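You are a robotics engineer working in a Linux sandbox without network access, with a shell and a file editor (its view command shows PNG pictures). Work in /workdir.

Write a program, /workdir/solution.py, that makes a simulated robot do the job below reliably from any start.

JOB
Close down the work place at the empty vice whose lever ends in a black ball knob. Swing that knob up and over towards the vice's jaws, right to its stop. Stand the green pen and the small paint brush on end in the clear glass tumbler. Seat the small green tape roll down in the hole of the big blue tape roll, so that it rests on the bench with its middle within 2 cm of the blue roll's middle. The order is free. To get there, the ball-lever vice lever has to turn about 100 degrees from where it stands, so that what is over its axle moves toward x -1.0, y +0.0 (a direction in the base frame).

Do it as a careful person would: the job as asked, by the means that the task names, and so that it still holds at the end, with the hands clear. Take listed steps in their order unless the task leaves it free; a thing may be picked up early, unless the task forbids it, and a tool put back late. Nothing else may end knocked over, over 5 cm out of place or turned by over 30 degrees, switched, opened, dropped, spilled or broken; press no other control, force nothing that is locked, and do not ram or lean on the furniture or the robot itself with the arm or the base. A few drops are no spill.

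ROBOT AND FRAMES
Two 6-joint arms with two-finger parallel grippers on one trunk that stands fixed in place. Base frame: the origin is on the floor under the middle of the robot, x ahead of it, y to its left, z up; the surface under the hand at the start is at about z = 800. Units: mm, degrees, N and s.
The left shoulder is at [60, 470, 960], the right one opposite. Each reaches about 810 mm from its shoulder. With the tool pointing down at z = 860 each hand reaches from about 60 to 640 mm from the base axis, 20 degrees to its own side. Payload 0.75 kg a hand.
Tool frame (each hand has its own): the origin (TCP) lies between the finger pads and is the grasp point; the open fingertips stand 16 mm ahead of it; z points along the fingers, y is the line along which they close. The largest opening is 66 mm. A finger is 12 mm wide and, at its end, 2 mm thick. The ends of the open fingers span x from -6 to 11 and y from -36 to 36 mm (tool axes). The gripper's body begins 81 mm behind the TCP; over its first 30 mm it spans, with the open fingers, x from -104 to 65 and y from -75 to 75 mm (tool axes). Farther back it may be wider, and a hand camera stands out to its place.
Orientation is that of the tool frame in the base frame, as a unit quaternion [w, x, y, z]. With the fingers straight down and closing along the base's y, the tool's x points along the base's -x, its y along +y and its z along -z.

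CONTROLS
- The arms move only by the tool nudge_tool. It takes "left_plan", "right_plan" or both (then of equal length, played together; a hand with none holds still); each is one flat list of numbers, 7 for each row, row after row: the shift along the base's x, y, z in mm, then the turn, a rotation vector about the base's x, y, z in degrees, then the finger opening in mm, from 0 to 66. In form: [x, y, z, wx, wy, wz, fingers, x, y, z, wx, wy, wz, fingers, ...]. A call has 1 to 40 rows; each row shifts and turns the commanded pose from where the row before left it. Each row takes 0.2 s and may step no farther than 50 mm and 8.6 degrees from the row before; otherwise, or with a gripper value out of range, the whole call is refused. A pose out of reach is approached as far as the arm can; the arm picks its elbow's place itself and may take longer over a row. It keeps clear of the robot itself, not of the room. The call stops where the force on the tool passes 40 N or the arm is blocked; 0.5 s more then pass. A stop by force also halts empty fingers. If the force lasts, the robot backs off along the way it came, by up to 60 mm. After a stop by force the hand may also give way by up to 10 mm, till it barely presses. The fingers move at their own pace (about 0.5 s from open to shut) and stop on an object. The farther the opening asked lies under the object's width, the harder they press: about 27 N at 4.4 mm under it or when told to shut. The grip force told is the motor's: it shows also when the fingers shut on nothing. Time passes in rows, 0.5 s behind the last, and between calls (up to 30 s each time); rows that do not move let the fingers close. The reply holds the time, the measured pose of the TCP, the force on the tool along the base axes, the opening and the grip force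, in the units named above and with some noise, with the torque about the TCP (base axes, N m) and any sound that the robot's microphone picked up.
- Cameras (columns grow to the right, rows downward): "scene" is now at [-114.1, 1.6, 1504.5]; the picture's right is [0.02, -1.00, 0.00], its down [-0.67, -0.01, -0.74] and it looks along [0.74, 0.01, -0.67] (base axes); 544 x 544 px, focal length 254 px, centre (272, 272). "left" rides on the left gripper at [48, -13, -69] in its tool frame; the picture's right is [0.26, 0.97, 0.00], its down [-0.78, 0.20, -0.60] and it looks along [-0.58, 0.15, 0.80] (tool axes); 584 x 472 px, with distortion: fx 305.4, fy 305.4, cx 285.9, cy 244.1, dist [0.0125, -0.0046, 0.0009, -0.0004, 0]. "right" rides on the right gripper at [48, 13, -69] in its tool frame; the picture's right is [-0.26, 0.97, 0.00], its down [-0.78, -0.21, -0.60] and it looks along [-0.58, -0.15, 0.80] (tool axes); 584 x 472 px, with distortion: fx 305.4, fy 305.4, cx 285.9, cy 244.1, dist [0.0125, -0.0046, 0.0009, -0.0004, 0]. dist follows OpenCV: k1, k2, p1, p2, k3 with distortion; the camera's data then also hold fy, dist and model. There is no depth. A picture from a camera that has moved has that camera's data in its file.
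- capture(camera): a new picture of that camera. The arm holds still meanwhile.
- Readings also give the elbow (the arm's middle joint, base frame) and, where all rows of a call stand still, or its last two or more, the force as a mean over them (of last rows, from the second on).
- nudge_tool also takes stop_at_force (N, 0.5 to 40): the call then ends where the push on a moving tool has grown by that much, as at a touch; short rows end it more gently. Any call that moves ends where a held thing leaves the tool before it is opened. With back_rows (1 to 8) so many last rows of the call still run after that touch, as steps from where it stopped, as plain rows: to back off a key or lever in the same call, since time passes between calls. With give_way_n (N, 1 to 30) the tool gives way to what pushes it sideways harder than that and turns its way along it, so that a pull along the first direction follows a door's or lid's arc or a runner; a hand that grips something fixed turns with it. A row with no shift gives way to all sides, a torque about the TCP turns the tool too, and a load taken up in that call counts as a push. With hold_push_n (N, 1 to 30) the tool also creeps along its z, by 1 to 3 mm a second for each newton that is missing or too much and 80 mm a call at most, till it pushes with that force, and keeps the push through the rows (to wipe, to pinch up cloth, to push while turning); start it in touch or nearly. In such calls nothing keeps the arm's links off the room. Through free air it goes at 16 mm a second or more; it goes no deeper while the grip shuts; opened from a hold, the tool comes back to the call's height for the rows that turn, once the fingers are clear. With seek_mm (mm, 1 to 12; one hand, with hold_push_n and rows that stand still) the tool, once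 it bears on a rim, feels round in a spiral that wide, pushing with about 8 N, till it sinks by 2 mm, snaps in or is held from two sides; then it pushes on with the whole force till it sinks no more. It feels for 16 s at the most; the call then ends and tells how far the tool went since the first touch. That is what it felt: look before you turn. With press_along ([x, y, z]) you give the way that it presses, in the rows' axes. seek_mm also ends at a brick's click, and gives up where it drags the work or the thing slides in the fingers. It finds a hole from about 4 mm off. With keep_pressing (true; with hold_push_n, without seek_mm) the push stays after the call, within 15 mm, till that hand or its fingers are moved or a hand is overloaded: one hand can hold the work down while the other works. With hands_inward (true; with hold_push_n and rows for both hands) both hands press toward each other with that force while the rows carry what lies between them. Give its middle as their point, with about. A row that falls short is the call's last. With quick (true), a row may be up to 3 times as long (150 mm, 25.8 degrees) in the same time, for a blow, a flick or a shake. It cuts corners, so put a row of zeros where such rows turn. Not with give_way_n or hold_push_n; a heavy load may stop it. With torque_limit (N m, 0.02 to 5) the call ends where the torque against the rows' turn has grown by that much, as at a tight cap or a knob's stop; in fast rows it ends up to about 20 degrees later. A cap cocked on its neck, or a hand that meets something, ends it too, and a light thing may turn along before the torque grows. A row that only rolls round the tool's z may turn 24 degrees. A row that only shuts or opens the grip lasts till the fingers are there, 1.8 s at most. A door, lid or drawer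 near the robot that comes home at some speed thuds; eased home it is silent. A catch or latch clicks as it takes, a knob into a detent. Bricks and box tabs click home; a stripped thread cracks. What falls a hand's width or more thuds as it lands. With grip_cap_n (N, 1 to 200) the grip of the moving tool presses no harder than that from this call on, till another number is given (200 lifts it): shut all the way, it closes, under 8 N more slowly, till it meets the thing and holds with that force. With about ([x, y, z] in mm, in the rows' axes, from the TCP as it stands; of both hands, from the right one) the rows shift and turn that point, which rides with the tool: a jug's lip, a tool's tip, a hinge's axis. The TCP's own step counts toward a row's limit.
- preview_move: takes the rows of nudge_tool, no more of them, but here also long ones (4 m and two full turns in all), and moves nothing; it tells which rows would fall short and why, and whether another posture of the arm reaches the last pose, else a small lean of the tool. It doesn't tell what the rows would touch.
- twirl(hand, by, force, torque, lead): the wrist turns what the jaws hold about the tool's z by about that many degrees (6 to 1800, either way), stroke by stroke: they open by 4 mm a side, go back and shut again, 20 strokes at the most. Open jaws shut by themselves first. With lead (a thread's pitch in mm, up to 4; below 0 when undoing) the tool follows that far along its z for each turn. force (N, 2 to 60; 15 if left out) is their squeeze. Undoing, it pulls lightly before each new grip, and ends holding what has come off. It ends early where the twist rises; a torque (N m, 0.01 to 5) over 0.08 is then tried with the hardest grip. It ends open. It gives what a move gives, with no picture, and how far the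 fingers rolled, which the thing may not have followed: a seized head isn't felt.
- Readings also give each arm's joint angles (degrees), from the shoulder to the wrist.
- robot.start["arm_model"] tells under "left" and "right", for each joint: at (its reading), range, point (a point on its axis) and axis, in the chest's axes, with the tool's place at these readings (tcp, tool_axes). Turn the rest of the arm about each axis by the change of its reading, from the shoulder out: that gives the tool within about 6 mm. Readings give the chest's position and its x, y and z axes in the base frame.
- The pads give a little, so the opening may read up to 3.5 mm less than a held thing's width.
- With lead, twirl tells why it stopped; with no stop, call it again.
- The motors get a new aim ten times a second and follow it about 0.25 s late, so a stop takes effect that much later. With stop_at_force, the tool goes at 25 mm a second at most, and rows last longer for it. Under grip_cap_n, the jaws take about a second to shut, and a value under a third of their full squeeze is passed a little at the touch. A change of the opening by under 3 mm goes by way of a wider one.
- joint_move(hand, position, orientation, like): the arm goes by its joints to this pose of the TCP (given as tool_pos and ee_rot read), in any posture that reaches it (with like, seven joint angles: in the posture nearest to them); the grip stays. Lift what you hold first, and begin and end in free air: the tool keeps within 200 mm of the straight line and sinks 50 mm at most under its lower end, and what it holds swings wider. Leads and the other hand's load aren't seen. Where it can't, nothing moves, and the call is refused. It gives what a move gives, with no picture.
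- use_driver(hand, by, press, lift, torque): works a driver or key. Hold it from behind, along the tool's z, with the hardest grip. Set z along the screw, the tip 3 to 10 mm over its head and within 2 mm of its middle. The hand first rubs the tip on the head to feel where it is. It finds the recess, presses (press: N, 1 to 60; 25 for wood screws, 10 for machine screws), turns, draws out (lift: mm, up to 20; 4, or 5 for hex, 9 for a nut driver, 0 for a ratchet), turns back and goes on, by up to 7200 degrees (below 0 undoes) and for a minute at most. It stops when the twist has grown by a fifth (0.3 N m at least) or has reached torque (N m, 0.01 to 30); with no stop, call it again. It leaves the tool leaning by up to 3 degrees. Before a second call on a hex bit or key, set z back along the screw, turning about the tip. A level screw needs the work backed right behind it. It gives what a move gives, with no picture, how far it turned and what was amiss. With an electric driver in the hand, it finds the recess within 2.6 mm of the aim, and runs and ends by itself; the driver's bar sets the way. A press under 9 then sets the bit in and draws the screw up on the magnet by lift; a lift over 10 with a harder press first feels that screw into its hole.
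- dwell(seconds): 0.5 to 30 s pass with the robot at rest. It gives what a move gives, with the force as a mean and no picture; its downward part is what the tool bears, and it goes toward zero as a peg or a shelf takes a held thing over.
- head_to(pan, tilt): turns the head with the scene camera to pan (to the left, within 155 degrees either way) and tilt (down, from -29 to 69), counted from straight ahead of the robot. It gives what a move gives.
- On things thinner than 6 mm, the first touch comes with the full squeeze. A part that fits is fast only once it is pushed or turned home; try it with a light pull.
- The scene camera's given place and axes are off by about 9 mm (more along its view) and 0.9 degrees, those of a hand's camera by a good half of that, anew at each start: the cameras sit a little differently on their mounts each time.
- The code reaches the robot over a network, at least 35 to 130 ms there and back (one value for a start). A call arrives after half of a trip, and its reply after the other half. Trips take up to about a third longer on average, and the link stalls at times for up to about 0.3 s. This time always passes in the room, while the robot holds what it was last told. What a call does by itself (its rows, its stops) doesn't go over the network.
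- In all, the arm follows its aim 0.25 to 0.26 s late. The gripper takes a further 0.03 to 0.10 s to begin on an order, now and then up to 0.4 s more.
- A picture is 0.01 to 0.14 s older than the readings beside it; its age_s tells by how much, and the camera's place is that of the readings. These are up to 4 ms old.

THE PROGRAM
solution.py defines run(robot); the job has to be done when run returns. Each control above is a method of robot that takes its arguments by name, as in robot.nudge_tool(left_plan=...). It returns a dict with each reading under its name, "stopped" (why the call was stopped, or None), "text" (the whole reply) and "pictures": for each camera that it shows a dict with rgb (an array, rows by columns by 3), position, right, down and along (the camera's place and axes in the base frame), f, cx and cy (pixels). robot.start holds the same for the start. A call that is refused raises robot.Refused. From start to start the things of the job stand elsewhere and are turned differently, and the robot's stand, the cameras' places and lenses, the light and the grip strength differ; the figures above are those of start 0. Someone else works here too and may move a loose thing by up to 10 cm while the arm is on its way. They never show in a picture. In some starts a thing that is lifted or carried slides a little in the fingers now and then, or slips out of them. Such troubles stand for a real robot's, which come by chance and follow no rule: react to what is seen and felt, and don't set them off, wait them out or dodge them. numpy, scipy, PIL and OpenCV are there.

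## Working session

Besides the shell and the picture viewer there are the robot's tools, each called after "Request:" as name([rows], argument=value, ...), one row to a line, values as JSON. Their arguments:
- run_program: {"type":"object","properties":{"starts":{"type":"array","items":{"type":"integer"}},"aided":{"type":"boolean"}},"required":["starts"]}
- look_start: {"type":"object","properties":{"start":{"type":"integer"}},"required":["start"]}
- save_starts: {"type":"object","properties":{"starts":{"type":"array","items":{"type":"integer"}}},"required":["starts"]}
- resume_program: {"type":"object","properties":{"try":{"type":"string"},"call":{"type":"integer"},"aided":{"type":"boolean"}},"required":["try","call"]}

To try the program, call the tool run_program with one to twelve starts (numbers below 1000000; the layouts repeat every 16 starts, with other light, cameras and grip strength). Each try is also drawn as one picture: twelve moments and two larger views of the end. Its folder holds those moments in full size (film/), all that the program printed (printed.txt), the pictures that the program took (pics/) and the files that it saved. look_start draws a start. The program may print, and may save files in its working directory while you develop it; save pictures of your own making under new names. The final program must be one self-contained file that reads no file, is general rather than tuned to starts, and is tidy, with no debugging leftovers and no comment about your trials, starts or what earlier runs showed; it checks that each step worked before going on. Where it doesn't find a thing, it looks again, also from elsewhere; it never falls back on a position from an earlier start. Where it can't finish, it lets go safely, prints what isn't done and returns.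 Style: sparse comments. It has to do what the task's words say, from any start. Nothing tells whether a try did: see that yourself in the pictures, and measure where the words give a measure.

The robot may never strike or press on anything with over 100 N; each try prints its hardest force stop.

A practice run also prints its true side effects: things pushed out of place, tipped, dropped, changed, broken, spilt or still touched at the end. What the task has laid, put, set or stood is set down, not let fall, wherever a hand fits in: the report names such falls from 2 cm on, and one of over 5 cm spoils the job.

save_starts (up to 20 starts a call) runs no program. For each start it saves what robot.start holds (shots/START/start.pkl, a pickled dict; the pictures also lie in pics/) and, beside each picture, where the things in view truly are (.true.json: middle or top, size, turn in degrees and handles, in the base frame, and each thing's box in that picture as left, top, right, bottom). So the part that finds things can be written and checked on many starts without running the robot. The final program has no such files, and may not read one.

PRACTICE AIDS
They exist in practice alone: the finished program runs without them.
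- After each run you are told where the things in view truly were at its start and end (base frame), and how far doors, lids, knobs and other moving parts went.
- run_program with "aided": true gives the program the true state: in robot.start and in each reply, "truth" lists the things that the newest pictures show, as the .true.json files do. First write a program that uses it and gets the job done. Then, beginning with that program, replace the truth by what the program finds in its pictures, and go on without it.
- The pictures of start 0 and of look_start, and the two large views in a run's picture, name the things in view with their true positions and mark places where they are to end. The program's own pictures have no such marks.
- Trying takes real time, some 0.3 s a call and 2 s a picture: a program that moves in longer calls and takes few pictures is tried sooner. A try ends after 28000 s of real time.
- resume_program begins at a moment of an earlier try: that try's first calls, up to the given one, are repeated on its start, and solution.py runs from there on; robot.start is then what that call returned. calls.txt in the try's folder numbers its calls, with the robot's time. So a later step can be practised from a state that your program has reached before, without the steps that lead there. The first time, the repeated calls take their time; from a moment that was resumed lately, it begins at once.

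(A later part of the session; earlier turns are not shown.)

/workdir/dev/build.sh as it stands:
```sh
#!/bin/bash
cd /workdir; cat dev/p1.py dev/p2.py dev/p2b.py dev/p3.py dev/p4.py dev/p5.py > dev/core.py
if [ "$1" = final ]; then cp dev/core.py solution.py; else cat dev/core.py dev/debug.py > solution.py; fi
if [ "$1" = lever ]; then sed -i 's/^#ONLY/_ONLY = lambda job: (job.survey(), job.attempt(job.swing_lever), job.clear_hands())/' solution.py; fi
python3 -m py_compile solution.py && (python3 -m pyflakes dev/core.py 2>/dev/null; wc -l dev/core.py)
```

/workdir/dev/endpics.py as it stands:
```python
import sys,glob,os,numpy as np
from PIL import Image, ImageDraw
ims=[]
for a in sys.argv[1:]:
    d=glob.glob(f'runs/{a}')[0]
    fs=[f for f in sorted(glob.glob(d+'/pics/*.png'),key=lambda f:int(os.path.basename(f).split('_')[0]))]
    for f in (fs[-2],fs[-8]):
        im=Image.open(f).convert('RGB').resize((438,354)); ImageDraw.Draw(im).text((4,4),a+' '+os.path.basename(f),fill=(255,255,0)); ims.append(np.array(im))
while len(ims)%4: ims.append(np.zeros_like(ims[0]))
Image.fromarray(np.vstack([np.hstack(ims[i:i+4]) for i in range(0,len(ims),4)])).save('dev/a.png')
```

Request:
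run_program(starts=[98,99,100,101,102,103,104,105,106,107,108,109])

```text
start 98: the program ran to its end; ended at 434 s after 245 calls; force stops 0; side effects: none; picture: runs/046_start98/film.png
truly, at the start (base frame, mm): ball-lever vice lever middle [620.0, -87.0, 924.0], turned to 100.0 degrees (shut 0.0, open 100.0); green pen middle [403.0, -250.0, 804.0], turned 102.0 degrees; tumbler middle [241.0, -240.0, 846.0], turned 91.0 degrees; paint brush middle [414.0, -374.0, 806.0], turned 171.0 degrees; insulating tape middle [261.0, 201.0, 809.0], turned 40.0 degrees; bare core middle [511.0, 536.0, 908.0], turned -167.0 degrees; bare core middle [524.0, 439.0, 908.0], turned -104.0 degrees; ball-lever vice jaw middle [433.0, -87.0, 879.0], slid to -12.0 (shut -14.0, open 2.0); wound stator middle [514.0, 300.0, 935.0], turned 179.0 degrees; wound stator middle [471.0, 300.0, 898.0], turned -88.0 degrees; bare core middle [511.0, 537.0, 877.0], turned -110.0 degrees; bare core middle [522.0, 438.0, 877.0], turned -170.0 degrees; wound stator middle [558.0, 300.0, 972.0], turned -92.0 degrees; wound stator middle [427.0, 299.0, 861.0], turned -91.0 degrees; slot tamper middle [387.0, 519.0, 802.0], turned -90.0 degrees; bare core middle [601.0, 520.0, 939.0], turned -115.0 degrees
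truly, at the end (base frame, mm): ball-lever vice lever middle [526.0, -87.0, 925.0], turned to -6.0 degrees (shut 0.0, open 100.0); green pen middle [249.0, -247.0, 867.0], turned 128.0 degrees; tumbler middle [241.0, -240.0, 846.0], turned 91.0 degrees; paint brush middle [270.0, -239.0, 886.0], turned 180.0 degrees; insulating tape middle [270.0, -7.0, 809.0], turned -7.0 degrees; bare core middle [511.0, 536.0, 908.0], turned -167.0 degrees; bare core middle [524.0, 439.0, 908.0], turned -104.0 degrees; slot tamper middle [387.0, 519.0, 802.0], turned -90.0 degrees; wound stator middle [471.0, 300.0, 898.0], turned -88.0 degrees; bare core middle [511.0, 537.0, 877.0], turned -110.0 degrees; wound stator middle [514.0, 300.0, 935.0], turned 179.0 degrees; wound stator middle [427.0, 299.0, 861.0], turned -91.0 degrees; bare core middle [522.0, 438.0, 877.0], turned -170.0 degrees; wound stator middle [558.0, 300.0, 972.0], turned -92.0 degrees; wound stator middle [383.0, 300.0, 824.0], turned -90.0 degrees; insulation slip middle [411.0, 387.0, 800.0], turned -155.0 degrees
truly, parts that move: ball-lever vice lever turns from 0 (shut) to 100 (open) degrees: 100 at the start, -6 to 100 on the way, -6 at the end; ball-lever vice jaw slides from -14 (shut) to 2 (open) mm: -12 at the start, -12 to 0.7 on the way, 0.7 at the end; red-grip vice lever turns from 0 (shut) to 100 (open) degrees: -0.8 at the start, -0.8 to -0.8 on the way, -0.8 at the end; spray trigger turns from 0 (shut) to 20 (open) degrees: -0 at the start, -0 to -0 on the way, -0 at the end; red-grip vice jaw slides from -14 (shut) to 2 (open) mm: 0.1 at the start, 0.1 to 0.1 on the way, 0.1 at the end
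the pen is not in the hand
The work place is closed down.

start 99: the program ran to its end; ended at 579 s after 331 calls; force stops 0; side effects: none; picture: runs/046_start99/film.png
truly, at the start (base frame, mm): ball-lever vice lever middle [620.0, 113.0, 924.0], turned to 100.0 degrees (shut 0.0, open 100.0); green pen middle [419.0, -120.0, 804.0], turned 29.0 degrees; tumbler middle [294.0, -99.0, 846.0], turned 12.0 degrees; paint brush middle [271.0, -269.0, 806.0], turned 73.0 degrees; insulating tape middle [254.0, 438.0, 809.0], turned -168.0 degrees; slotted stator middle [391.0, -610.0, 908.0], turned -117.0 degrees; ball-lever vice jaw middle [433.0, 113.0, 879.0], slid to -12.0 (shut -14.0, open 2.0); masking tape middle [261.0, 236.0, 812.0], turned 180.0 degrees; slotted stator middle [395.0, -610.0, 836.0], turned -170.0 degrees; wound stator middle [478.0, 408.0, 898.0], turned -179.0 degrees; insulation slip middle [394.0, 165.0, 800.0], turned 170.0 degrees; wound stator middle [522.0, 409.0, 935.0], turned 91.0 degrees; wound stator middle [434.0, 409.0, 861.0], turned 179.0 degrees; wound stator middle [566.0, 408.0, 972.0], turned -90.0 degrees; wound stator middle [390.0, 408.0, 824.0], turned -89.0 degrees; wound stator middle [522.0, 409.0, 861.0], turned 178.0 degrees
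truly, at the end (base frame, mm): ball-lever vice lever middle [526.0, 113.0, 925.0], turned to -6.0 degrees (shut 0.0, open 100.0); green pen middle [303.0, -126.0, 874.0], turned 174.0 degrees; tumbler middle [294.0, -99.0, 846.0], turned 12.0 degrees; paint brush middle [311.0, -107.0, 876.0], turned 152.0 degrees; insulating tape middle [259.0, 236.0, 809.0], turned -165.0 degrees; slotted stator middle [391.0, -610.0, 908.0], turned -117.0 degrees; wound stator middle [471.0, 500.0, 898.0], turned -88.0 degrees; wound stator middle [514.0, 500.0, 935.0], turned 179.0 degrees; wound stator middle [427.0, 499.0, 861.0], turned -91.0 degrees; wound stator middle [478.0, 408.0, 898.0], turned -179.0 degrees; wound stator middle [434.0, 409.0, 861.0], turned 179.0 degrees; wound stator middle [522.0, 409.0, 935.0], turned 91.0 degrees; wound stator middle [558.0, 500.0, 972.0], turned -92.0 degrees; wound stator middle [383.0, 500.0, 824.0], turned -90.0 degrees; wound stator middle [390.0, 408.0, 824.0], turned -89.0 degrees; wound stator middle [566.0, 408.0, 972.0], turned -90.0 degrees
truly, parts that move: ball-lever vice lever turns from 0 (shut) to 100 (open) degrees: 100 at the start, -6 to 100 on the way, -6 at the end; ball-lever vice jaw slides from -14 (shut) to 2 (open) mm: -12 at the start, -12 to 0.7 on the way, 0.7 at the end; red-grip vice lever turns from 0 (shut) to 100 (open) degrees: -0.8 at the start, -0.8 to -0.8 on the way, -0.8 at the end; spray trigger turns from 0 (shut) to 20 (open) degrees: -0 at the start, -0 to -0 on the way, -0 at the end
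the right arm stopped: stopped in row 8 (right hand): the held thing left the tool; the commanded pose is now the measured one
the pen had to be laid elsewhere for a better hold
the pen has moved
The work place is closed down.

start 100: the program ran to its end; ended at 421 s after 234 calls; force stops 0; side effects: none; picture: runs/046_start100/film.png
truly, at the start (base frame, mm): ball-lever vice lever middle [620.0, 113.0, 924.0], turned to 100.0 degrees (shut 0.0, open 100.0); green pen middle [443.0, -133.0, 804.0], turned 45.0 degrees; tumbler middle [312.0, -7.0, 846.0], turned 59.0 degrees; paint brush middle [263.0, -316.0, 806.0], turned -91.0 degrees; insulating tape middle [261.0, 397.0, 809.0], turned 166.0 degrees; ball-lever vice jaw middle [433.0, 113.0, 879.0], slid to -12.0 (shut -14.0, open 2.0); insulation slip middle [394.0, 165.0, 800.0], turned 170.0 degrees; masking tape middle [425.0, 253.0, 812.0], turned 180.0 degrees; wound stator middle [478.0, 408.0, 898.0], turned -179.0 degrees; wound stator middle [522.0, 408.0, 935.0], turned 91.0 degrees; wound stator middle [434.0, 409.0, 861.0], turned 179.0 degrees; wound stator middle [566.0, 408.0, 972.0], turned -90.0 degrees; wound stator middle [390.0, 408.0, 824.0], turned -89.0 degrees; wound stator middle [522.0, 408.0, 861.0], turned 178.0 degrees; wound stator middle [566.0, 407.0, 898.0], turned 89.0 degrees; wound stator middle [478.0, 407.0, 824.0], turned 179.0 degrees
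truly, at the end (base frame, mm): ball-lever vice lever middle [526.0, 113.0, 925.0], turned to -6.0 degrees (shut 0.0, open 100.0); green pen middle [320.0, 20.0, 876.0], turned 135.0 degrees; tumbler middle [312.0, -7.0, 846.0], turned 59.0 degrees; paint brush middle [302.0, 9.0, 876.0], turned -60.0 degrees; insulating tape middle [425.0, 250.0, 809.0], turned 178.0 degrees; slotted stator middle [391.0, -610.0, 908.0], turned -117.0 degrees; wound stator middle [471.0, 500.0, 898.0], turned -88.0 degrees; wound stator middle [514.0, 500.0, 935.0], turned 179.0 degrees; wound stator middle [427.0, 499.0, 861.0], turned -91.0 degrees; wound stator middle [478.0, 408.0, 898.0], turned -179.0 degrees; wound stator middle [434.0, 409.0, 861.0], turned 179.0 degrees; wound stator middle [522.0, 408.0, 935.0], turned 91.0 degrees; wound stator middle [558.0, 500.0, 972.0], turned -92.0 degrees; wound stator middle [383.0, 499.0, 824.0], turned -90.0 degrees; wound stator middle [390.0, 408.0, 824.0], turned -89.0 degrees; wound stator middle [566.0, 408.0, 972.0], turned -90.0 degrees
truly, parts that move: ball-lever vice lever turns from 0 (shut) to 100 (open) degrees: 100 at the start, -6 to 100 on the way, -6 at the end; ball-lever vice jaw slides from -14 (shut) to 2 (open) mm: -12 at the start, -12 to 0.7 on the way, 0.7 at the end; red-grip vice lever turns from 0 (shut) to 100 (open) degrees: -0.8 at the start, -0.8 to -0.8 on the way, -0.8 at the end; spray trigger turns from 0 (shut) to 20 (open) degrees: -0 at the start, -0 to -0 on the way, -0 at the end
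The work place is closed down.

start 101: the program ran to its end; ended at 419 s after 234 calls; force stops 0; side effects: none; picture: runs/046_start101/film.png
truly, at the start (base frame, mm): ball-lever vice lever middle [620.0, -87.0, 924.0], turned to 100.0 degrees (shut 0.0, open 100.0); green pen middle [401.0, -229.0, 804.0], turned -71.0 degrees; tumbler middle [278.0, -183.0, 846.0], turned 166.0 degrees; paint brush middle [331.0, -391.0, 806.0], turned 71.0 degrees; insulating tape middle [240.0, 210.0, 809.0], turned -142.0 degrees; bare core middle [511.0, 536.0, 908.0], turned -167.0 degrees; bare core middle [524.0, 439.0, 908.0], turned -104.0 degrees; ball-lever vice jaw middle [433.0, -87.0, 879.0], slid to -12.0 (shut -14.0, open 2.0); wound stator middle [514.0, 300.0, 935.0], turned 179.0 degrees; wound stator middle [471.0, 300.0, 898.0], turned -88.0 degrees; bare core middle [511.0, 537.0, 877.0], turned -110.0 degrees; bare core middle [522.0, 438.0, 877.0], turned -170.0 degrees; wound stator middle [558.0, 300.0, 972.0], turned -92.0 degrees; wound stator middle [427.0, 299.0, 861.0], turned -91.0 degrees; slot tamper middle [387.0, 519.0, 802.0], turned -90.0 degrees; bare core middle [601.0, 520.0, 939.0], turned -115.0 degrees
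truly, at the end (base frame, mm): ball-lever vice lever middle [526.0, -87.0, 925.0], turned to -6.0 degrees (shut 0.0, open 100.0); green pen middle [305.0, -194.0, 877.0], turned 38.0 degrees; tumbler middle [278.0, -183.0, 846.0], turned 166.0 degrees; paint brush middle [295.0, -175.0, 876.0], turned -156.0 degrees; insulating tape middle [412.0, 31.0, 809.0], turned -85.0 degrees; bare core middle [511.0, 536.0, 908.0], turned -167.0 degrees; bare core middle [524.0, 439.0, 908.0], turned -104.0 degrees; slot tamper middle [387.0, 519.0, 802.0], turned -90.0 degrees; bare core middle [511.0, 537.0, 877.0], turned -110.0 degrees; wound stator middle [471.0, 300.0, 898.0], turned -88.0 degrees; bare core middle [522.0, 438.0, 877.0], turned -170.0 degrees; wound stator middle [514.0, 300.0, 935.0], turned 179.0 degrees; wound stator middle [427.0, 299.0, 861.0], turned -91.0 degrees; insulation slip middle [411.0, 387.0, 800.0], turned -155.0 degrees; wound stator middle [558.0, 300.0, 972.0], turned -92.0 degrees; wound stator middle [383.0, 300.0, 824.0], turned -90.0 degrees
truly, parts that move: ball-lever vice lever turns from 0 (shut) to 100 (open) degrees: 100 at the start, -6 to 100 on the way, -6 at the end; ball-lever vice jaw slides from -14 (shut) to 2 (open) mm: -12 at the start, -12 to 0.7 on the way, 0.7 at the end; spray trigger turns from 0 (shut) to 20 (open) degrees: -0 at the start, -0 to -0 on the way, -0 at the end; red-grip vice lever turns from 0 (shut) to 100 (open) degrees: -0.8 at the start, -0.8 to -0.8 on the way, -0.8 at the end; red-grip vice jaw slides from -14 (shut) to 2 (open) mm: 0.1 at the start, 0.1 to 0.1 on the way, 0.1 at the end
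The work place is closed down.

start 102: the program ran to its end; ended at 460 s after 260 calls; force stops 1, the hardest at 40 N; side effects: none; picture: runs/046_start102/film.png
truly, at the start (base frame, mm): ball-lever vice lever middle [620.0, 113.0, 924.0], turned to 100.0 degrees (shut 0.0, open 100.0); green pen middle [456.0, -143.0, 804.0], turned -69.0 degrees; tumbler middle [294.0, -15.0, 846.0], turned 39.0 degrees; paint brush middle [296.0, -332.0, 806.0], turned -66.0 degrees; insulating tape middle [249.0, 363.0, 809.0], turned -179.0 degrees; ball-lever vice jaw middle [433.0, 113.0, 879.0], slid to -12.0 (shut -14.0, open 2.0); masking tape middle [343.0, 250.0, 812.0], turned -180.0 degrees; insulation slip middle [394.0, 165.0, 800.0], turned 170.0 degrees; wound stator middle [522.0, 409.0, 935.0], turned 91.0 degrees; wound stator middle [478.0, 408.0, 898.0], turned -179.0 degrees; wound stator middle [566.0, 408.0, 972.0], turned -90.0 degrees; wound stator middle [434.0, 409.0, 861.0], turned 179.0 degrees; wound stator middle [390.0, 408.0, 824.0], turned -89.0 degrees; insulation slip middle [509.0, -36.0, 800.0], turned 160.0 degrees; wound stator middle [522.0, 409.0, 861.0], turned 178.0 degrees; wound stator middle [566.0, 407.0, 898.0], turned 90.0 degrees
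truly, at the end (base frame, mm): ball-lever vice lever middle [526.0, 113.0, 925.0], turned to -6.0 degrees (shut 0.0, open 100.0); tumbler middle [294.0, -15.0, 846.0], turned 39.0 degrees; paint brush middle [277.0, -6.0, 876.0], turned -30.0 degrees; insulating tape middle [344.0, 248.0, 809.0], turned 148.0 degrees; slotted stator middle [391.0, -610.0, 908.0], turned -117.0 degrees; wound stator middle [471.0, 500.0, 898.0], turned -88.0 degrees; wound stator middle [514.0, 500.0, 935.0], turned 179.0 degrees; wound stator middle [427.0, 499.0, 861.0], turned -91.0 degrees; wound stator middle [478.0, 408.0, 898.0], turned -179.0 degrees; wound stator middle [434.0, 409.0, 861.0], turned 179.0 degrees; wound stator middle [522.0, 409.0, 935.0], turned 91.0 degrees; wound stator middle [558.0, 500.0, 972.0], turned -92.0 degrees; wound stator middle [383.0, 500.0, 824.0], turned -90.0 degrees; wound stator middle [390.0, 408.0, 824.0], turned -89.0 degrees; wound stator middle [566.0, 408.0, 972.0], turned -90.0 degrees; slotted stator middle [395.0, -610.0, 836.0], turned -170.0 degrees
truly, parts that move: ball-lever vice lever turns from 0 (shut) to 100 (open) degrees: 100 at the start, -6 to 100 on the way, -6 at the end; ball-lever vice jaw slides from -14 (shut) to 2 (open) mm: -12 at the start, -12 to 0.7 on the way, 0.7 at the end; spray trigger turns from 0 (shut) to 20 (open) degrees: -0 at the start, -0 to -0 on the way, -0 at the end
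the green roll has moved
the left arm stopped: stopped in row 5 (left hand): the force on the tool passed its limit at 40 N (the readings are from after the stop); the commanded pose is now the measured one
The work place is closed down.

start 103: the program ran to its end; ended at 421 s after 223 calls; force stops 0; side effects: none; picture: runs/046_start103/film.png
truly, at the start (base frame, mm): ball-lever vice lever middle [620.0, 113.0, 924.0], turned to 100.0 degrees (shut 0.0, open 100.0); green pen middle [371.0, -144.0, 804.0], turned -15.0 degrees; tumbler middle [419.0, -40.0, 846.0], turned -33.0 degrees; paint brush middle [285.0, -234.0, 806.0], turned 23.0 degrees; insulating tape middle [257.0, 450.0, 809.0], turned -171.0 degrees; slotted stator middle [391.0, -610.0, 908.0], turned -117.0 degrees; ball-lever vice jaw middle [433.0, 113.0, 879.0], slid to -12.0 (shut -14.0, open 2.0); masking tape middle [329.0, 255.0, 812.0], turned -180.0 degrees; slotted stator middle [395.0, -610.0, 836.0], turned -170.0 degrees; wound stator middle [478.0, 408.0, 898.0], turned -179.0 degrees; insulation slip middle [394.0, 165.0, 800.0], turned 170.0 degrees; wound stator middle [522.0, 409.0, 935.0], turned 91.0 degrees; wound stator middle [434.0, 409.0, 861.0], turned 179.0 degrees; wound stator middle [566.0, 408.0, 972.0], turned -90.0 degrees; wound stator middle [390.0, 408.0, 824.0], turned -89.0 degrees; wound stator middle [522.0, 409.0, 861.0], turned 178.0 degrees
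truly, at the end (base frame, mm): ball-lever vice lever middle [526.0, 113.0, 925.0], turned to -6.0 degrees (shut 0.0, open 100.0); tumbler middle [419.0, -40.0, 846.0], turned -33.0 degrees; paint brush middle [410.0, -23.0, 876.0], turned -62.0 degrees; insulating tape middle [328.0, 255.0, 809.0], turned -169.0 degrees; slotted stator middle [391.0, -610.0, 908.0], turned -117.0 degrees; wound stator middle [471.0, 500.0, 898.0], turned -88.0 degrees; wound stator middle [514.0, 500.0, 935.0], turned 179.0 degrees; wound stator middle [427.0, 499.0, 861.0], turned -91.0 degrees; wound stator middle [478.0, 408.0, 898.0], turned -179.0 degrees; wound stator middle [434.0, 409.0, 861.0], turned 179.0 degrees; wound stator middle [522.0, 409.0, 935.0], turned 91.0 degrees; wound stator middle [558.0, 500.0, 972.0], turned -92.0 degrees; wound stator middle [383.0, 500.0, 824.0], turned -90.0 degrees; wound stator middle [390.0, 408.0, 824.0], turned -89.0 degrees; wound stator middle [566.0, 408.0, 972.0], turned -90.0 degrees; slotted stator middle [395.0, -610.0, 836.0], turned -170.0 degrees
truly, parts that move: ball-lever vice lever turns from 0 (shut) to 100 (open) degrees: 100 at the start, -6 to 100 on the way, -6 at the end; ball-lever vice jaw slides from -14 (shut) to 2 (open) mm: -12 at the start, -12 to 0.7 on the way, 0.7 at the end; spray trigger turns from 0 (shut) to 20 (open) degrees: -0 at the start, -0 to -0 on the way, -0 at the end
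The work place is closed down.

start 104: the program ran to its end; ended at 442 s after 239 calls; force stops 0; side effects: none; picture: runs/046_start104/film.png
truly, at the start (base frame, mm): ball-lever vice lever middle [620.0, 113.0, 924.0], turned to 100.0 degrees (shut 0.0, open 100.0); green pen middle [420.0, -131.0, 804.0], turned -92.0 degrees; tumbler middle [305.0, 39.0, 846.0], turned -109.0 degrees; paint brush middle [323.0, -364.0, 806.0], turned 173.0 degrees; insulating tape middle [247.0, 363.0, 809.0], turned 53.0 degrees; slotted stator middle [391.0, -610.0, 908.0], turned -117.0 degrees; ball-lever vice jaw middle [433.0, 113.0, 879.0], slid to -12.0 (shut -14.0, open 2.0); masking tape middle [389.0, 253.0, 812.0], turned -180.0 degrees; insulation slip middle [394.0, 165.0, 800.0], turned 170.0 degrees; slotted stator middle [395.0, -610.0, 836.0], turned -170.0 degrees; wound stator middle [478.0, 408.0, 898.0], turned -179.0 degrees; wound stator middle [522.0, 409.0, 935.0], turned 91.0 degrees; wound stator middle [566.0, 408.0, 972.0], turned -90.0 degrees; wound stator middle [434.0, 409.0, 861.0], turned 179.0 degrees; wound stator middle [390.0, 408.0, 824.0], turned -89.0 degrees; wound stator middle [522.0, 409.0, 861.0], turned 178.0 degrees
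truly, at the end (base frame, mm): ball-lever vice lever middle [526.0, 113.0, 925.0], turned to -6.0 degrees (shut 0.0, open 100.0); green pen middle [303.0, 50.0, 866.0], turned -84.0 degrees; tumbler middle [305.0, 39.0, 846.0], turned -108.0 degrees; paint brush middle [284.0, 59.0, 886.0], turned -44.0 degrees; insulating tape middle [386.0, 252.0, 809.0], turned 65.0 degrees; slotted stator middle [391.0, -610.0, 908.0], turned -117.0 degrees; wound stator middle [471.0, 500.0, 898.0], turned -88.0 degrees; wound stator middle [514.0, 500.0, 935.0], turned 179.0 degrees; wound stator middle [427.0, 499.0, 861.0], turned -91.0 degrees; wound stator middle [478.0, 408.0, 898.0], turned -179.0 degrees; wound stator middle [434.0, 409.0, 861.0], turned 179.0 degrees; wound stator middle [522.0, 409.0, 935.0], turned 91.0 degrees; wound stator middle [558.0, 500.0, 972.0], turned -92.0 degrees; wound stator middle [383.0, 500.0, 824.0], turned -90.0 degrees; wound stator middle [390.0, 408.0, 824.0], turned -89.0 degrees; wound stator middle [566.0, 408.0, 972.0], turned -90.0 degrees
truly, parts that move: ball-lever vice lever turns from 0 (shut) to 100 (open) degrees: 100 at the start, -6 to 100 on the way, -6 at the end; ball-lever vice jaw slides from -14 (shut) to 2 (open) mm: -12 at the start, -12 to 0.7 on the way, 0.7 at the end; red-grip vice lever turns from 0 (shut) to 100 (open) degrees: -0.8 at the start, -0.8 to -0.8 on the way, -0.8 at the end; spray trigger turns from 0 (shut) to 20 (open) degrees: -0 at the start, -0 to -0 on the way, -0 at the end
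The work place is closed down.

start 105: the program ran to its end; ended at 391 s after 222 calls; force stops 0; side effects: none; picture: runs/046_start105/film.png
truly, at the start (base frame, mm): ball-lever vice lever middle [620.0, 213.0, 924.0], turned to 100.0 degrees (shut 0.0, open 100.0); green pen middle [351.0, -97.0, 804.0], turned 11.0 degrees; tumbler middle [412.0, 28.0, 846.0], turned 86.0 degrees; paint brush middle [388.0, -240.0, 806.0], turned -61.0 degrees; insulating tape middle [259.0, 446.0, 809.0], turned 97.0 degrees; slotted stator middle [391.0, -510.0, 908.0], turned -117.0 degrees; ball-lever vice jaw middle [433.0, 213.0, 879.0], slid to -12.0 (shut -14.0, open 2.0); slotted stator middle [395.0, -510.0, 836.0], turned -170.0 degrees; masking tape middle [406.0, 349.0, 812.0], turned -180.0 degrees; insulation slip middle [394.0, 265.0, 800.0], turned 170.0 degrees; wound stator middle [522.0, 509.0, 935.0], turned 91.0 degrees; wound stator middle [478.0, 508.0, 898.0], turned -179.0 degrees; wound stator middle [566.0, 508.0, 972.0], turned -90.0 degrees; wound stator middle [434.0, 509.0, 861.0], turned 179.0 degrees; wound stator middle [390.0, 508.0, 824.0], turned -89.0 degrees; wound stator middle [566.0, 507.0, 898.0], turned 90.0 degrees
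truly, at the end (base frame, mm): ball-lever vice lever middle [526.0, 213.0, 925.0], turned to -6.0 degrees (shut 0.0, open 100.0); green pen middle [429.0, 49.0, 873.0], turned -64.0 degrees; tumbler middle [412.0, 28.0, 846.0], turned 86.0 degrees; paint brush middle [407.0, 47.0, 876.0], turned -76.0 degrees; insulating tape middle [406.0, 345.0, 809.0], turned 111.0 degrees; slotted stator middle [391.0, -510.0, 908.0], turned -117.0 degrees; wound stator middle [478.0, 508.0, 898.0], turned -179.0 degrees; wound stator middle [434.0, 509.0, 861.0], turned 179.0 degrees; wound stator middle [522.0, 509.0, 935.0], turned 91.0 degrees; slotted stator middle [395.0, -510.0, 836.0], turned -170.0 degrees; wound stator middle [471.0, 600.0, 898.0], turned -88.0 degrees; wound stator middle [390.0, 508.0, 824.0], turned -89.0 degrees; wound stator middle [566.0, 508.0, 972.0], turned -90.0 degrees; wound stator middle [514.0, 600.0, 935.0], turned 179.0 degrees; wound stator middle [427.0, 599.0, 861.0], turned -91.0 degrees; wound stator middle [558.0, 600.0, 972.0], turned -92.0 degrees
truly, parts that move: ball-lever vice lever turns from 0 (shut) to 100 (open) degrees: 100 at the start, -6 to 100 on the way, -6 at the end; ball-lever vice jaw slides from -14 (shut) to 2 (open) mm: -12 at the start, -12 to 0.7 on the way, 0.7 at the end; spray trigger turns from 0 (shut) to 20 (open) degrees: -0 at the start, -0 to -0 on the way, -0 at the end; red-grip vice lever turns from 0 (shut) to 100 (open) degrees: -0.8 at the start, -0.8 to -0.8 on the way, -0.8 at the end
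The work place is closed down.

start 106: the program ran to its end; ended at 383 s after 219 calls; force stops 0; side effects: none; picture: runs/046_start106/film.png
truly, at the start (base frame, mm): ball-lever vice lever middle [620.0, -87.0, 924.0], turned to 100.0 degrees (shut 0.0, open 100.0); green pen middle [416.0, -280.0, 804.0], turned 133.0 degrees; tumbler middle [306.0, -276.0, 846.0], turned -8.0 degrees; paint brush middle [305.0, -470.0, 806.0], turned 170.0 degrees; insulating tape middle [242.0, 296.0, 809.0], turned -101.0 degrees; ball-lever vice jaw middle [432.0, -87.0, 879.0], slid to -12.0 (shut -14.0, open 2.0); bare core middle [512.0, 536.0, 908.0], turned -167.0 degrees; bare core middle [524.0, 439.0, 908.0], turned -104.0 degrees; wound stator middle [514.0, 300.0, 935.0], turned 179.0 degrees; wound stator middle [471.0, 300.0, 898.0], turned -88.0 degrees; bare core middle [512.0, 537.0, 877.0], turned -110.0 degrees; bare core middle [522.0, 437.0, 877.0], turned -170.0 degrees; wound stator middle [558.0, 300.0, 972.0], turned -92.0 degrees; wound stator middle [427.0, 299.0, 861.0], turned -91.0 degrees; slot tamper middle [388.0, 519.0, 802.0], turned -90.0 degrees; bare core middle [602.0, 520.0, 939.0], turned -115.0 degrees
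truly, at the end (base frame, mm): ball-lever vice lever middle [526.0, -87.0, 925.0], turned to -6.0 degrees (shut 0.0, open 100.0); green pen middle [320.0, -253.0, 873.0], turned 172.0 degrees; tumbler middle [306.0, -276.0, 846.0], turned -8.0 degrees; paint brush middle [325.0, -274.0, 876.0], turned -170.0 degrees; insulating tape middle [397.0, 52.0, 809.0], turned -58.0 degrees; bare core middle [512.0, 536.0, 908.0], turned -167.0 degrees; bare core middle [524.0, 439.0, 908.0], turned -104.0 degrees; slot tamper middle [388.0, 519.0, 802.0], turned -90.0 degrees; wound stator middle [471.0, 300.0, 898.0], turned -88.0 degrees; bare core middle [512.0, 537.0, 877.0], turned -110.0 degrees; wound stator middle [514.0, 300.0, 935.0], turned 179.0 degrees; wound stator middle [427.0, 299.0, 861.0], turned -91.0 degrees; bare core middle [522.0, 437.0, 877.0], turned -170.0 degrees; wound stator middle [558.0, 300.0, 972.0], turned -92.0 degrees; wound stator middle [383.0, 299.0, 824.0], turned -90.0 degrees; insulation slip middle [411.0, 386.0, 800.0], turned -155.0 degrees
truly, parts that move: ball-lever vice lever turns from 0 (shut) to 100 (open) degrees: 100 at the start, -6 to 100 on the way, -6 at the end; ball-lever vice jaw slides from -14 (shut) to 2 (open) mm: -12 at the start, -12 to 0.7 on the way, 0.7 at the end; spray trigger turns from 0 (shut) to 20 (open) degrees: -0 at the start, -0 to -0 on the way, -0 at the end; red-grip vice lever turns from 0 (shut) to 100 (open) degrees: -0.8 at the start, -0.8 to -0.8 on the way, -0.8 at the end; red-grip vice jaw slides from -14 (shut) to 2 (open) mm: 0.1 at the start, 0.1 to 0.1 on the way, 0.1 at the end
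The work place is closed down.

start 107: the program ran to its end; ended at 405 s after 223 calls; force stops 0; side effects: none; picture: runs/046_start107/film.png
truly, at the start (base frame, mm): ball-lever vice lever middle [620.0, -87.0, 924.0], turned to 100.0 degrees (shut 0.0, open 100.0); green pen middle [270.0, -371.0, 804.0], turned -4.0 degrees; tumbler middle [336.0, -168.0, 846.0], turned 65.0 degrees; paint brush middle [334.0, -474.0, 806.0], turned 167.0 degrees; insulating tape middle [283.0, 206.0, 809.0], turned -172.0 degrees; bare core middle [512.0, 536.0, 908.0], turned -167.0 degrees; bare core middle [524.0, 439.0, 908.0], turned -104.0 degrees; wound stator middle [514.0, 300.0, 935.0], turned 179.0 degrees; wound stator middle [471.0, 300.0, 898.0], turned -88.0 degrees; bare core middle [512.0, 537.0, 877.0], turned -110.0 degrees; ball-lever vice jaw middle [432.0, -87.0, 879.0], slid to -12.0 (shut -14.0, open 2.0); bare core middle [522.0, 437.0, 877.0], turned -170.0 degrees; wound stator middle [558.0, 300.0, 972.0], turned -92.0 degrees; wound stator middle [427.0, 299.0, 861.0], turned -91.0 degrees; slot tamper middle [388.0, 519.0, 802.0], turned -90.0 degrees; bare core middle [602.0, 520.0, 939.0], turned -115.0 degrees
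truly, at the end (base frame, mm): ball-lever vice lever middle [526.0, -87.0, 925.0], turned to -6.0 degrees (shut 0.0, open 100.0); green pen middle [342.0, -194.0, 875.0], turned -16.0 degrees; tumbler middle [336.0, -168.0, 846.0], turned 65.0 degrees; paint brush middle [322.0, -155.0, 876.0], turned -42.0 degrees; insulating tape middle [345.0, 50.0, 809.0], turned 154.0 degrees; bare core middle [512.0, 536.0, 908.0], turned -167.0 degrees; bare core middle [524.0, 439.0, 908.0], turned -104.0 degrees; slot tamper middle [388.0, 519.0, 802.0], turned -90.0 degrees; bare core middle [512.0, 537.0, 877.0], turned -110.0 degrees; wound stator middle [471.0, 300.0, 898.0], turned -88.0 degrees; wound stator middle [514.0, 300.0, 935.0], turned 179.0 degrees; bare core middle [522.0, 437.0, 877.0], turned -170.0 degrees; wound stator middle [427.0, 299.0, 861.0], turned -91.0 degrees; wound stator middle [558.0, 300.0, 972.0], turned -92.0 degrees; insulation slip middle [411.0, 386.0, 800.0], turned -155.0 degrees; wound stator middle [383.0, 299.0, 824.0], turned -90.0 degrees
truly, parts that move: ball-lever vice lever turns from 0 (shut) to 100 (open) degrees: 100 at the start, -6 to 100 on the way, -6 at the end; ball-lever vice jaw slides from -14 (shut) to 2 (open) mm: -12 at the start, -12 to 0.7 on the way, 0.7 at the end; spray trigger turns from 0 (shut) to 20 (open) degrees: -0 at the start, -0 to -0 on the way, -0 at the end; red-grip vice lever turns from 0 (shut) to 100 (open) degrees: -0.8 at the start, -0.8 to -0.8 on the way, -0.8 at the end
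The work place is closed down.

start 108: the program ran to its end; ended at 487 s after 282 calls; force stops 1, the hardest at 40 N; side effects: none; picture: runs/046_start108/film.png
truly, at the start (base frame, mm): ball-lever vice lever middle [620.0, -87.0, 924.0], turned to 100.0 degrees (shut 0.0, open 100.0); green pen middle [391.0, -452.0, 804.0], turned 61.0 degrees; tumbler middle [366.0, -154.0, 846.0], turned 136.0 degrees; paint brush middle [280.0, -450.0, 806.0], turned -108.0 degrees; insulating tape middle [283.0, 254.0, 809.0], turned -99.0 degrees; bare core middle [512.0, 536.0, 908.0], turned -167.0 degrees; bare core middle [524.0, 439.0, 908.0], turned -104.0 degrees; wound stator middle [514.0, 300.0, 935.0], turned 179.0 degrees; wound stator middle [471.0, 300.0, 898.0], turned -88.0 degrees; bare core middle [512.0, 537.0, 877.0], turned -110.0 degrees; bare core middle [522.0, 437.0, 877.0], turned -170.0 degrees; wound stator middle [558.0, 300.0, 972.0], turned -92.0 degrees; wound stator middle [427.0, 299.0, 861.0], turned -91.0 degrees; ball-lever vice jaw middle [432.0, -87.0, 879.0], slid to -12.0 (shut -14.0, open 2.0); slot tamper middle [388.0, 519.0, 802.0], turned -90.0 degrees; bare core middle [602.0, 520.0, 939.0], turned -115.0 degrees
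truly, at the end (base frame, mm): ball-lever vice lever middle [526.0, -87.0, 925.0], turned to -6.0 degrees (shut 0.0, open 100.0); green pen middle [369.0, -141.0, 868.0], turned 91.0 degrees; tumbler middle [366.0, -154.0, 846.0], turned 136.0 degrees; paint brush middle [341.0, -139.0, 886.0], turned -28.0 degrees; insulating tape middle [436.0, 59.0, 809.0], turned -157.0 degrees; bare core middle [512.0, 536.0, 908.0], turned -167.0 degrees; bare core middle [524.0, 439.0, 908.0], turned -104.0 degrees; slot tamper middle [388.0, 519.0, 802.0], turned -90.0 degrees; wound stator middle [471.0, 300.0, 898.0], turned -88.0 degrees; bare core middle [512.0, 537.0, 877.0], turned -110.0 degrees; wound stator middle [514.0, 300.0, 935.0], turned 179.0 degrees; wound stator middle [427.0, 299.0, 861.0], turned -91.0 degrees; bare core middle [522.0, 437.0, 877.0], turned -170.0 degrees; wound stator middle [558.0, 300.0, 972.0], turned -92.0 degrees; wound stator middle [383.0, 299.0, 824.0], turned -90.0 degrees; insulation slip middle [411.0, 386.0, 800.0], turned -155.0 degrees
truly, parts that move: ball-lever vice lever turns from 0 (shut) to 100 (open) degrees: 100 at the start, -6 to 100 on the way, -6 at the end; ball-lever vice jaw slides from -14 (shut) to 2 (open) mm: -12 at the start, -12 to 0.7 on the way, 0.7 at the end; spray trigger turns from 0 (shut) to 20 (open) degrees: -0 at the start, -0 to -0 on the way, -0 at the end; red-grip vice lever turns from 0 (shut) to 100 (open) degrees: -0.8 at the start, -0.8 to -0.8 on the way, -0.8 at the end; red-grip vice jaw slides from -14 (shut) to 2 (open) mm: 0.1 at the start, 0.1 to 0.1 on the way, 0.1 at the end
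the right arm stopped: stopped in row 2 (right hand): the force on the tool passed its limit at 40 N (the readings are from after the stop); the commanded pose is now the measured one
the brush is not in the hand
The work place is closed down.

start 109: the program ran to its end; ended at 383 s after 219 calls; force stops 0; side effects: none; picture: runs/046_start109/film.png
truly, at the start (base frame, mm): ball-lever vice lever middle [620.0, 113.0, 924.0], turned to 100.0 degrees (shut 0.0, open 100.0); green pen middle [289.0, -111.0, 804.0], turned -81.0 degrees; tumbler middle [414.0, 29.0, 846.0], turned -130.0 degrees; paint brush middle [422.0, -227.0, 806.0], turned -33.0 degrees; insulating tape middle [234.0, 350.0, 809.0], turned 96.0 degrees; slotted stator middle [391.0, -610.0, 908.0], turned -117.0 degrees; ball-lever vice jaw middle [433.0, 113.0, 879.0], slid to -12.0 (shut -14.0, open 2.0); masking tape middle [294.0, 257.0, 812.0], turned -180.0 degrees; slotted stator middle [395.0, -610.0, 836.0], turned -170.0 degrees; insulation slip middle [394.0, 165.0, 800.0], turned 170.0 degrees; wound stator middle [478.0, 408.0, 898.0], turned -179.0 degrees; wound stator middle [434.0, 409.0, 861.0], turned 179.0 degrees; wound stator middle [522.0, 409.0, 935.0], turned 91.0 degrees; wound stator middle [390.0, 408.0, 824.0], turned -89.0 degrees; copper coil hank middle [585.0, -380.0, 833.0], turned 175.0 degrees; wound stator middle [566.0, 408.0, 972.0], turned -90.0 degrees
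truly, at the end (base frame, mm): ball-lever vice lever middle [526.0, 113.0, 925.0], turned to -6.0 degrees (shut 0.0, open 100.0); green pen middle [431.0, 47.0, 872.0], turned -70.0 degrees; tumbler middle [414.0, 29.0, 846.0], turned -130.0 degrees; paint brush middle [408.0, 47.0, 876.0], turned -72.0 degrees; insulating tape middle [291.0, 256.0, 809.0], turned 97.0 degrees; slotted stator middle [391.0, -610.0, 908.0], turned -117.0 degrees; wound stator middle [471.0, 500.0, 898.0], turned -88.0 degrees; wound stator middle [514.0, 500.0, 935.0], turned 179.0 degrees; wound stator middle [427.0, 499.0, 861.0], turned -91.0 degrees; wound stator middle [478.0, 408.0, 898.0], turned -179.0 degrees; wound stator middle [434.0, 409.0, 861.0], turned 179.0 degrees; wound stator middle [522.0, 409.0, 935.0], turned 91.0 degrees; wound stator middle [558.0, 500.0, 972.0], turned -92.0 degrees; wound stator middle [383.0, 500.0, 824.0], turned -90.0 degrees; wound stator middle [390.0, 408.0, 824.0], turned -89.0 degrees; wound stator middle [566.0, 408.0, 972.0], turned -90.0 degrees
truly, parts that move: ball-lever vice lever turns from 0 (shut) to 100 (open) degrees: 100 at the start, -6 to 100 on the way, -6 at the end; ball-lever vice jaw slides from -14 (shut) to 2 (open) mm: -12 at the start, -12 to 0.7 on the way, 0.7 at the end; spray trigger turns from 0 (shut) to 20 (open) degrees: -0 at the start, -0 to -0 on the way, -0 at the end
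The work place is closed down.
```

```bash
cd /workdir; grep -H "out of reach" runs/046_*/dbg.txt | cut -c1-260; echo; for r in 102 108; do echo == $r; grep -v "stops so far: 1, the hardest at 40 N'\]$" runs/046_start$r/dbg.txt | grep -B9 -A7 STOPPED | cut -c1-210; done; python3 dev/endpics.py 046_start102 046_start103 046_start98 046_start108
```

```text
== 102
205   move l [ 660.  119. 1074.] err [-0.3 -1.3  4.6] dq [ 2  0 -5 -3  4  5] F [-20  12   0] o 66.1 t 360.5 q [ 38  36  67 -95  28 107] aim-q [ -3  -4 -10   0  -6  -3]
206   move l [ 660.  120. 1068.] err [-0.5 -0.6 -1.4] dq [ 1  0  2 -5  0  5] F [ 7 -5  0] o 66.1 t 361.9 q [ 38  36  68 -96  28 107] aim-q [ -2 -14  -4   2  -2  -3]
207   squeeze (0,) o 32.5 gf 32.8 shift [-0.7 -1.1 -0. ]
208   move l [ 436.  117. 1032.] err [ 3.4 -1.6  3.1] dq [ -3   3  -7  -6  -1 -10] F [ 8 -4  6] o 32.2 t 369.2 q [ 61  14 110 -99  55 115] aim-q [ 4 -4  5  4  5 10]
209   move l [ 430.  117. 1026.] err [ 2.1 -1.4  2.2] dq [ -1   3  -6  -2   1 -10] F [ 8 -5  8] o 32.2 t 370.8 q [  63   15  112 -104   59  121] aim-q [ 2 -4  4  0  2 10]
210   move l [ 425.  117. 1022.] err [ 2.5 -1.6  2.6] dq [-2  3 -7 -3  1 -9] F [ 8 -4  8] o 32.2 t 372.4 q [  63   17  113 -108   63  125] aim-q [ 2 -4  5  1  3 10]
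211   move l [ 423.  117. 1018.] err [ 4.4 -1.4  4.7] dq [ -5   2  -6 -11  -1  -7] F [ 7 -2 -8] o 32.2 t 374.2 q [  63   15  112 -100   59  119] aim-q [  5 -23  -8   7  -1   9]
212   move l [ 420.  117. 1015.] err [ 6.  -1.3  7.2] dq [ -7   0 -11  -5  -3 -13] F [14 -8 10] o 32.2 t 375.8 q [  64   17  113 -104   62  123] aim-q [ 7 -1  9  3  6 14]
213   move l [ 421.  117. 1016.] err [10.2 -1.5 12.9] dq [-12  -1 -12 -24  -2  -3] F [17 -8 -5] o 32.2 t 377.6 q [ 64  15 111 -97  59 117] aim-q [ 12 -20  -2  20   0   6]
214 STOPPED stopped in row 5 (left hand): the force on the tool passed its limit at 40 N (the readings are from after the stop); the commanded pose is now the measured one
214 TEXT nudge_tool ['stops so far: 1, the hardest at 40 N', 'stopped in row 5 (left hand): the force on the tool passed its limit at 40 N (the readings are from after the stop); the commanded pose is now the m
214   move l [ 420.  117. 1015.] err [13.8 -1.3 18.5] dq [-17  -5 -18 -22  -6  -9] F [ 4 -2 -1] o 32.2 t 379.3 q [  64   16  112 -101   61  121] aim-q None
214 swing_lever RAISED Trouble('the left arm stopped: stopped in row 5 (left hand): the force on the tool passed its limit at 40 N (the readings are from after the stop); the commanded pose is now the measured 
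216   squeeze (57.2,) o 57.1 gf 0.0 shift [ 0.2 -0.2 -0.1]
217   move l [ 362.  119. 1025.] err [ 0.5 -1.8  0.9] dq [ 0  3 -2 -5  2  6] F [  7 -13  -6] o 57.1 t 385.7 q [ 73  12 117 -96  68 121] aim-q [  0 -22   0   1   2  -3]
218   move l [ 320.  122. 1046.] err [ 0.6 -0.5 -1.7] dq [-1  3 -1  1 -1  2] F [ 3 -3  4] o 66.1 t 387.7 q [ 79   7 118 -90  73 117] aim-q [ 1 -3  1 -2  4 -4]
220   move l [ 348.  215. 1060.] err [-0.6  0.2 -0.3] dq [ 0 -2  0  3 -2  0] F [  2 -15  -3] o 66.1 t 390.0 q [ 69  -8 134 -97  65 118] aim-q [ -2 -15   0  -6   0   1]
== 108
101   move r [ 258. -469.  952.] err [0.8 1.6 1.1] dq [ 5  0 -2 -1  1  9] F [13  1  2] o 65.9 t 182.8 q [  3 -27 137  -3  67 -63] aim-q [ -8 -10   0   1  -2  -6]
103   move r [ 238. -406.  890.] err [-0.7  0.3 -0.7] dq [ 0  1  0  2  0 -2] F [2 0 4] o 65.9 t 185.0 q [ 37  -7 138 -18  67 -34] aim-q [-1  1 -1 -2  5 -1]
105   move r [ 306. -425.  898.] err [ 1.9 -1.5  1.5] dq [-5 -2 -3  1  1 -4] F [-12  -4   0] o 65.9 t 187.5 q [ 21   8 119 -13  78 -22] aim-q [-1  2 -7  0  4  2]
106 search  -> <brush [ 280.8 -425.6  807.4] ax[-32 -95   0] s0.88>
106 picking  -> (right [ 282.9 -419.4  816.7] # 102.00)
107   move r [ 283. -420.  856.] err [-0.1 -0.2 -0.5] dq [-1  0  1  1 -2 -1] F [13  7 -5] o 44.0 t 190.3 q [ 29   3 134 -21  59 -37] aim-q [  1 -16  -2  -2   0  -2]
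108 confirm  -> <brush [ 280.8 -425.1  807.4] ax[-32 -95   0] s0.83>
109   move r [ 284. -419.  824.] err [ 0.8 -0.3  0.6] dq [-2 -1 -1  0  0  0] F [1 1 6] o 44.0 t 192.3 q [ 29   9 135 -23  53 -34] aim-q [ 2  3 -1 -2 -1  1]
110   move r [ 283. -419.  817.] err [ 0.3 -0.5  0.6] dq [ 0 -2  1 -2  0  2] F [ 0  1 14] o 44.0 t 193.8 q [ 29  10 136 -23  51 -33] aim-q [ 1  4 -2  0 -1 -1]
111 STOPPED stopped in row 2 (right hand): the force on the tool passed its limit at 40 N (the readings are from after the stop); the commanded pose is now the measured one
111 TEXT nudge_tool ['stops so far: 1, the hardest at 40 N', 'stopped in row 2 (right hand): the force on the tool passed its limit at 40 N (the readings are from after the stop); the commanded pose is now the 
111 pick RAISED Trouble('the right arm stopped: stopped in row 2 (right hand): the force on the tool passed its limit at 40 N (the readings are from after the stop); the commanded pose is now the measured one')
113   squeeze (40.5,) o 40.3 gf 0.1 shift [-0.2  0.1  0.3]
114   move r [ 279. -418.  857.] err [-0.2  0.  -0.3] dq [-1 -1  1  2 -2 -5] F [  1  -1 -11] o 40.3 t 199.3 q [ 30   3 134 -21  60 -37] aim-q [  1 -15  -9  -1   6   2]
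115   move r [ 273. -147.  967.] err [ 0.7 -1.4 -3.4] dq [ 0  5  0 -3  2  3] F [ -6 -12  -5] o 65.9 t 202.8 q [ 59   8  98  -3  72 -47] aim-q [ 2 -4 -9  3  4 -2]
117   move r [ 360. -169.  992.] err [-0.3 -1.   0.3] dq [ 0 -3  4 -1 -2 -2] F [-12 -12  -5] o 65.9 t 204.8 q [ 47  14  85  -3  78 -39] aim-q [ -2   0 -13   3   7   3]
119   move r [ 320. -101.  982.] err [-1.4  0.6  1.9] dq [ 1  0 -4  1  5  2] F [-10 -19  -5] o 65.9 t 206.9 q [ 59  30  64  -9  98 -28] aim-q [ 0 -3 -8 -3  1  1]
```

View /workdir/dev/a.png

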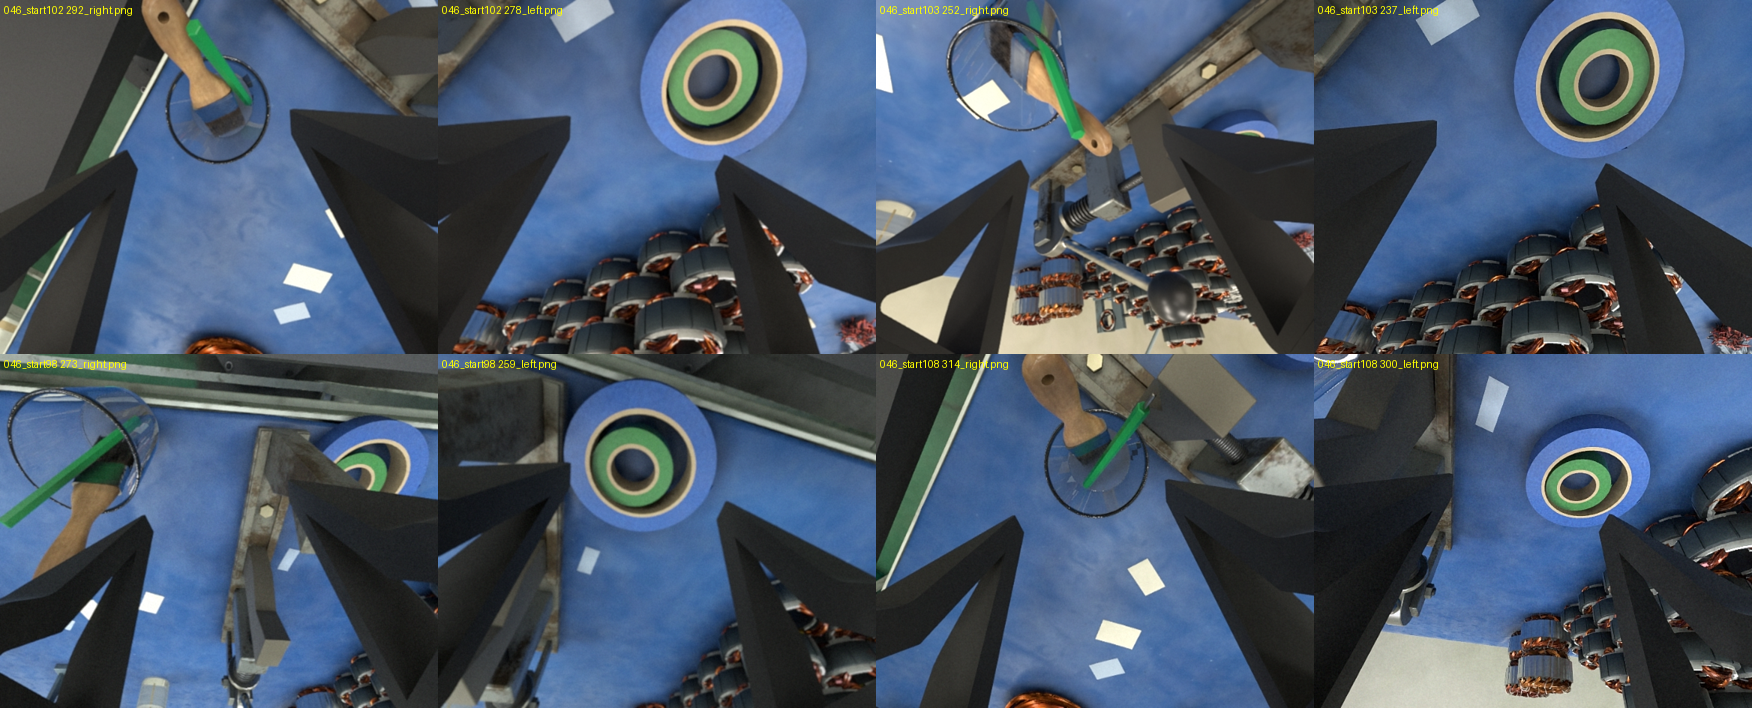

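```bash
cd /workdir; dev/build.sh final; mkdir -p dev/bak047; cp dev/p*.py dev/bak047/; cp solution.py dev/bak047/solution_final.py; diff dev/bak029/solution_final.py solution.py; grep -n "open(\|pickle\|truth\|import " solution.py; grep -n "#" solution.py | grep -v "# ----"
```

```text
1480 dev/core.py
792a793
>             self.aim = self.q + self.lead(self.q, 0)  # the best guess, should the joint move be refused
798a800
>         fell_short = False
801c803,804
<         self.aim = path[-1]
---
>             fell_short |= 'out of reach' in self.reply['text']
>         self.aim = None if fell_short else path[-1]
815c818
<         for side in (0, 1) if learn else ():
---
>         for side in (0, 1) if learn and self.aim is not None else ():
905a909
>             from_shoulder = norm((arm.pose(q[ok])[0] - arm.chain.points[1])[:, :2])
906a911
>             cost[ok] += 3 * (np.maximum(195 - from_shoulder, 0) / 50) ** 2
2:import cv2
3:import numpy as np
4:from scipy import ndimage, sparse
5:from scipy.optimize import least_squares
6:from scipy.sparse.linalg import spsolve
7:from scipy.spatial import KDTree
8:from scipy.spatial.transform import Rotation
16:DEPTH = 81.0  # of the tumbler, from its rim to its floor
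17:LEVER = 197.0  # from axle to knob
18:LEVER_OPEN, LEVER_REGRIP, LEVER_SHUT = 35.3, 63.0, 135.3  # its angles over the bench
19:LEVER_BEYOND = 14.0  # the stop is felt for that much past shut
346:GLIMPSE = 0.1  # the least share of a template that must be in sight
411:# Long things lie along their own x. Holds are (where the lower end is, where to grip, how poor a hold it is);
412:# the span is where they can be gripped just to be laid elsewhere.
584:    VICE = [(-352, -148, 15, 49), (-150, 45, 25, 30)]  # boxes about the axle: from x, to x, half width, top
637:# Joint offsets, shift and tilt of the arm's foot, shift and tilt of its camera.
640:# The gripper as spheres (x, y, z, radius) in the tool frame; the finger's y counts from its pad.
706:    # The hand camera.
755:    # Motion.
793:            self.aim = self.q + self.lead(self.q, 0)  # the best guess, should the joint move be refused
867:REGRIP = 40.0  # the cost of laying a thing elsewhere first
868:SPREAD = {GREEN_ROLL: 15, PEN: 24, BRUSH: 22}  # how much wider than the thing the fingers open
869:RISE = {BLUE_ROLL: 45, TUMBLER: 110}  # from how high a load is let into its goal
1113:# Left hand poses over the bench, mirrored for the right one: x, y, z, yaw, pitch.
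1130:    # Getting about and looking.
1239:    # Taking and putting.
1325:        # A long thing's foot enters near the middle of the mouth and moves aside below the rim.
1337:        # If the load is held up on its way down, it is taken afresh and the goal measured again.
1381:    # The lever.
1416:            if stalls >= (1 if arm.force > 21 else 2):  # under a light push a stall may be mere friction
1435:    # Keeping on.
1470:            for name, *step in steps + puts:  # the second round sees that all is still in place
```

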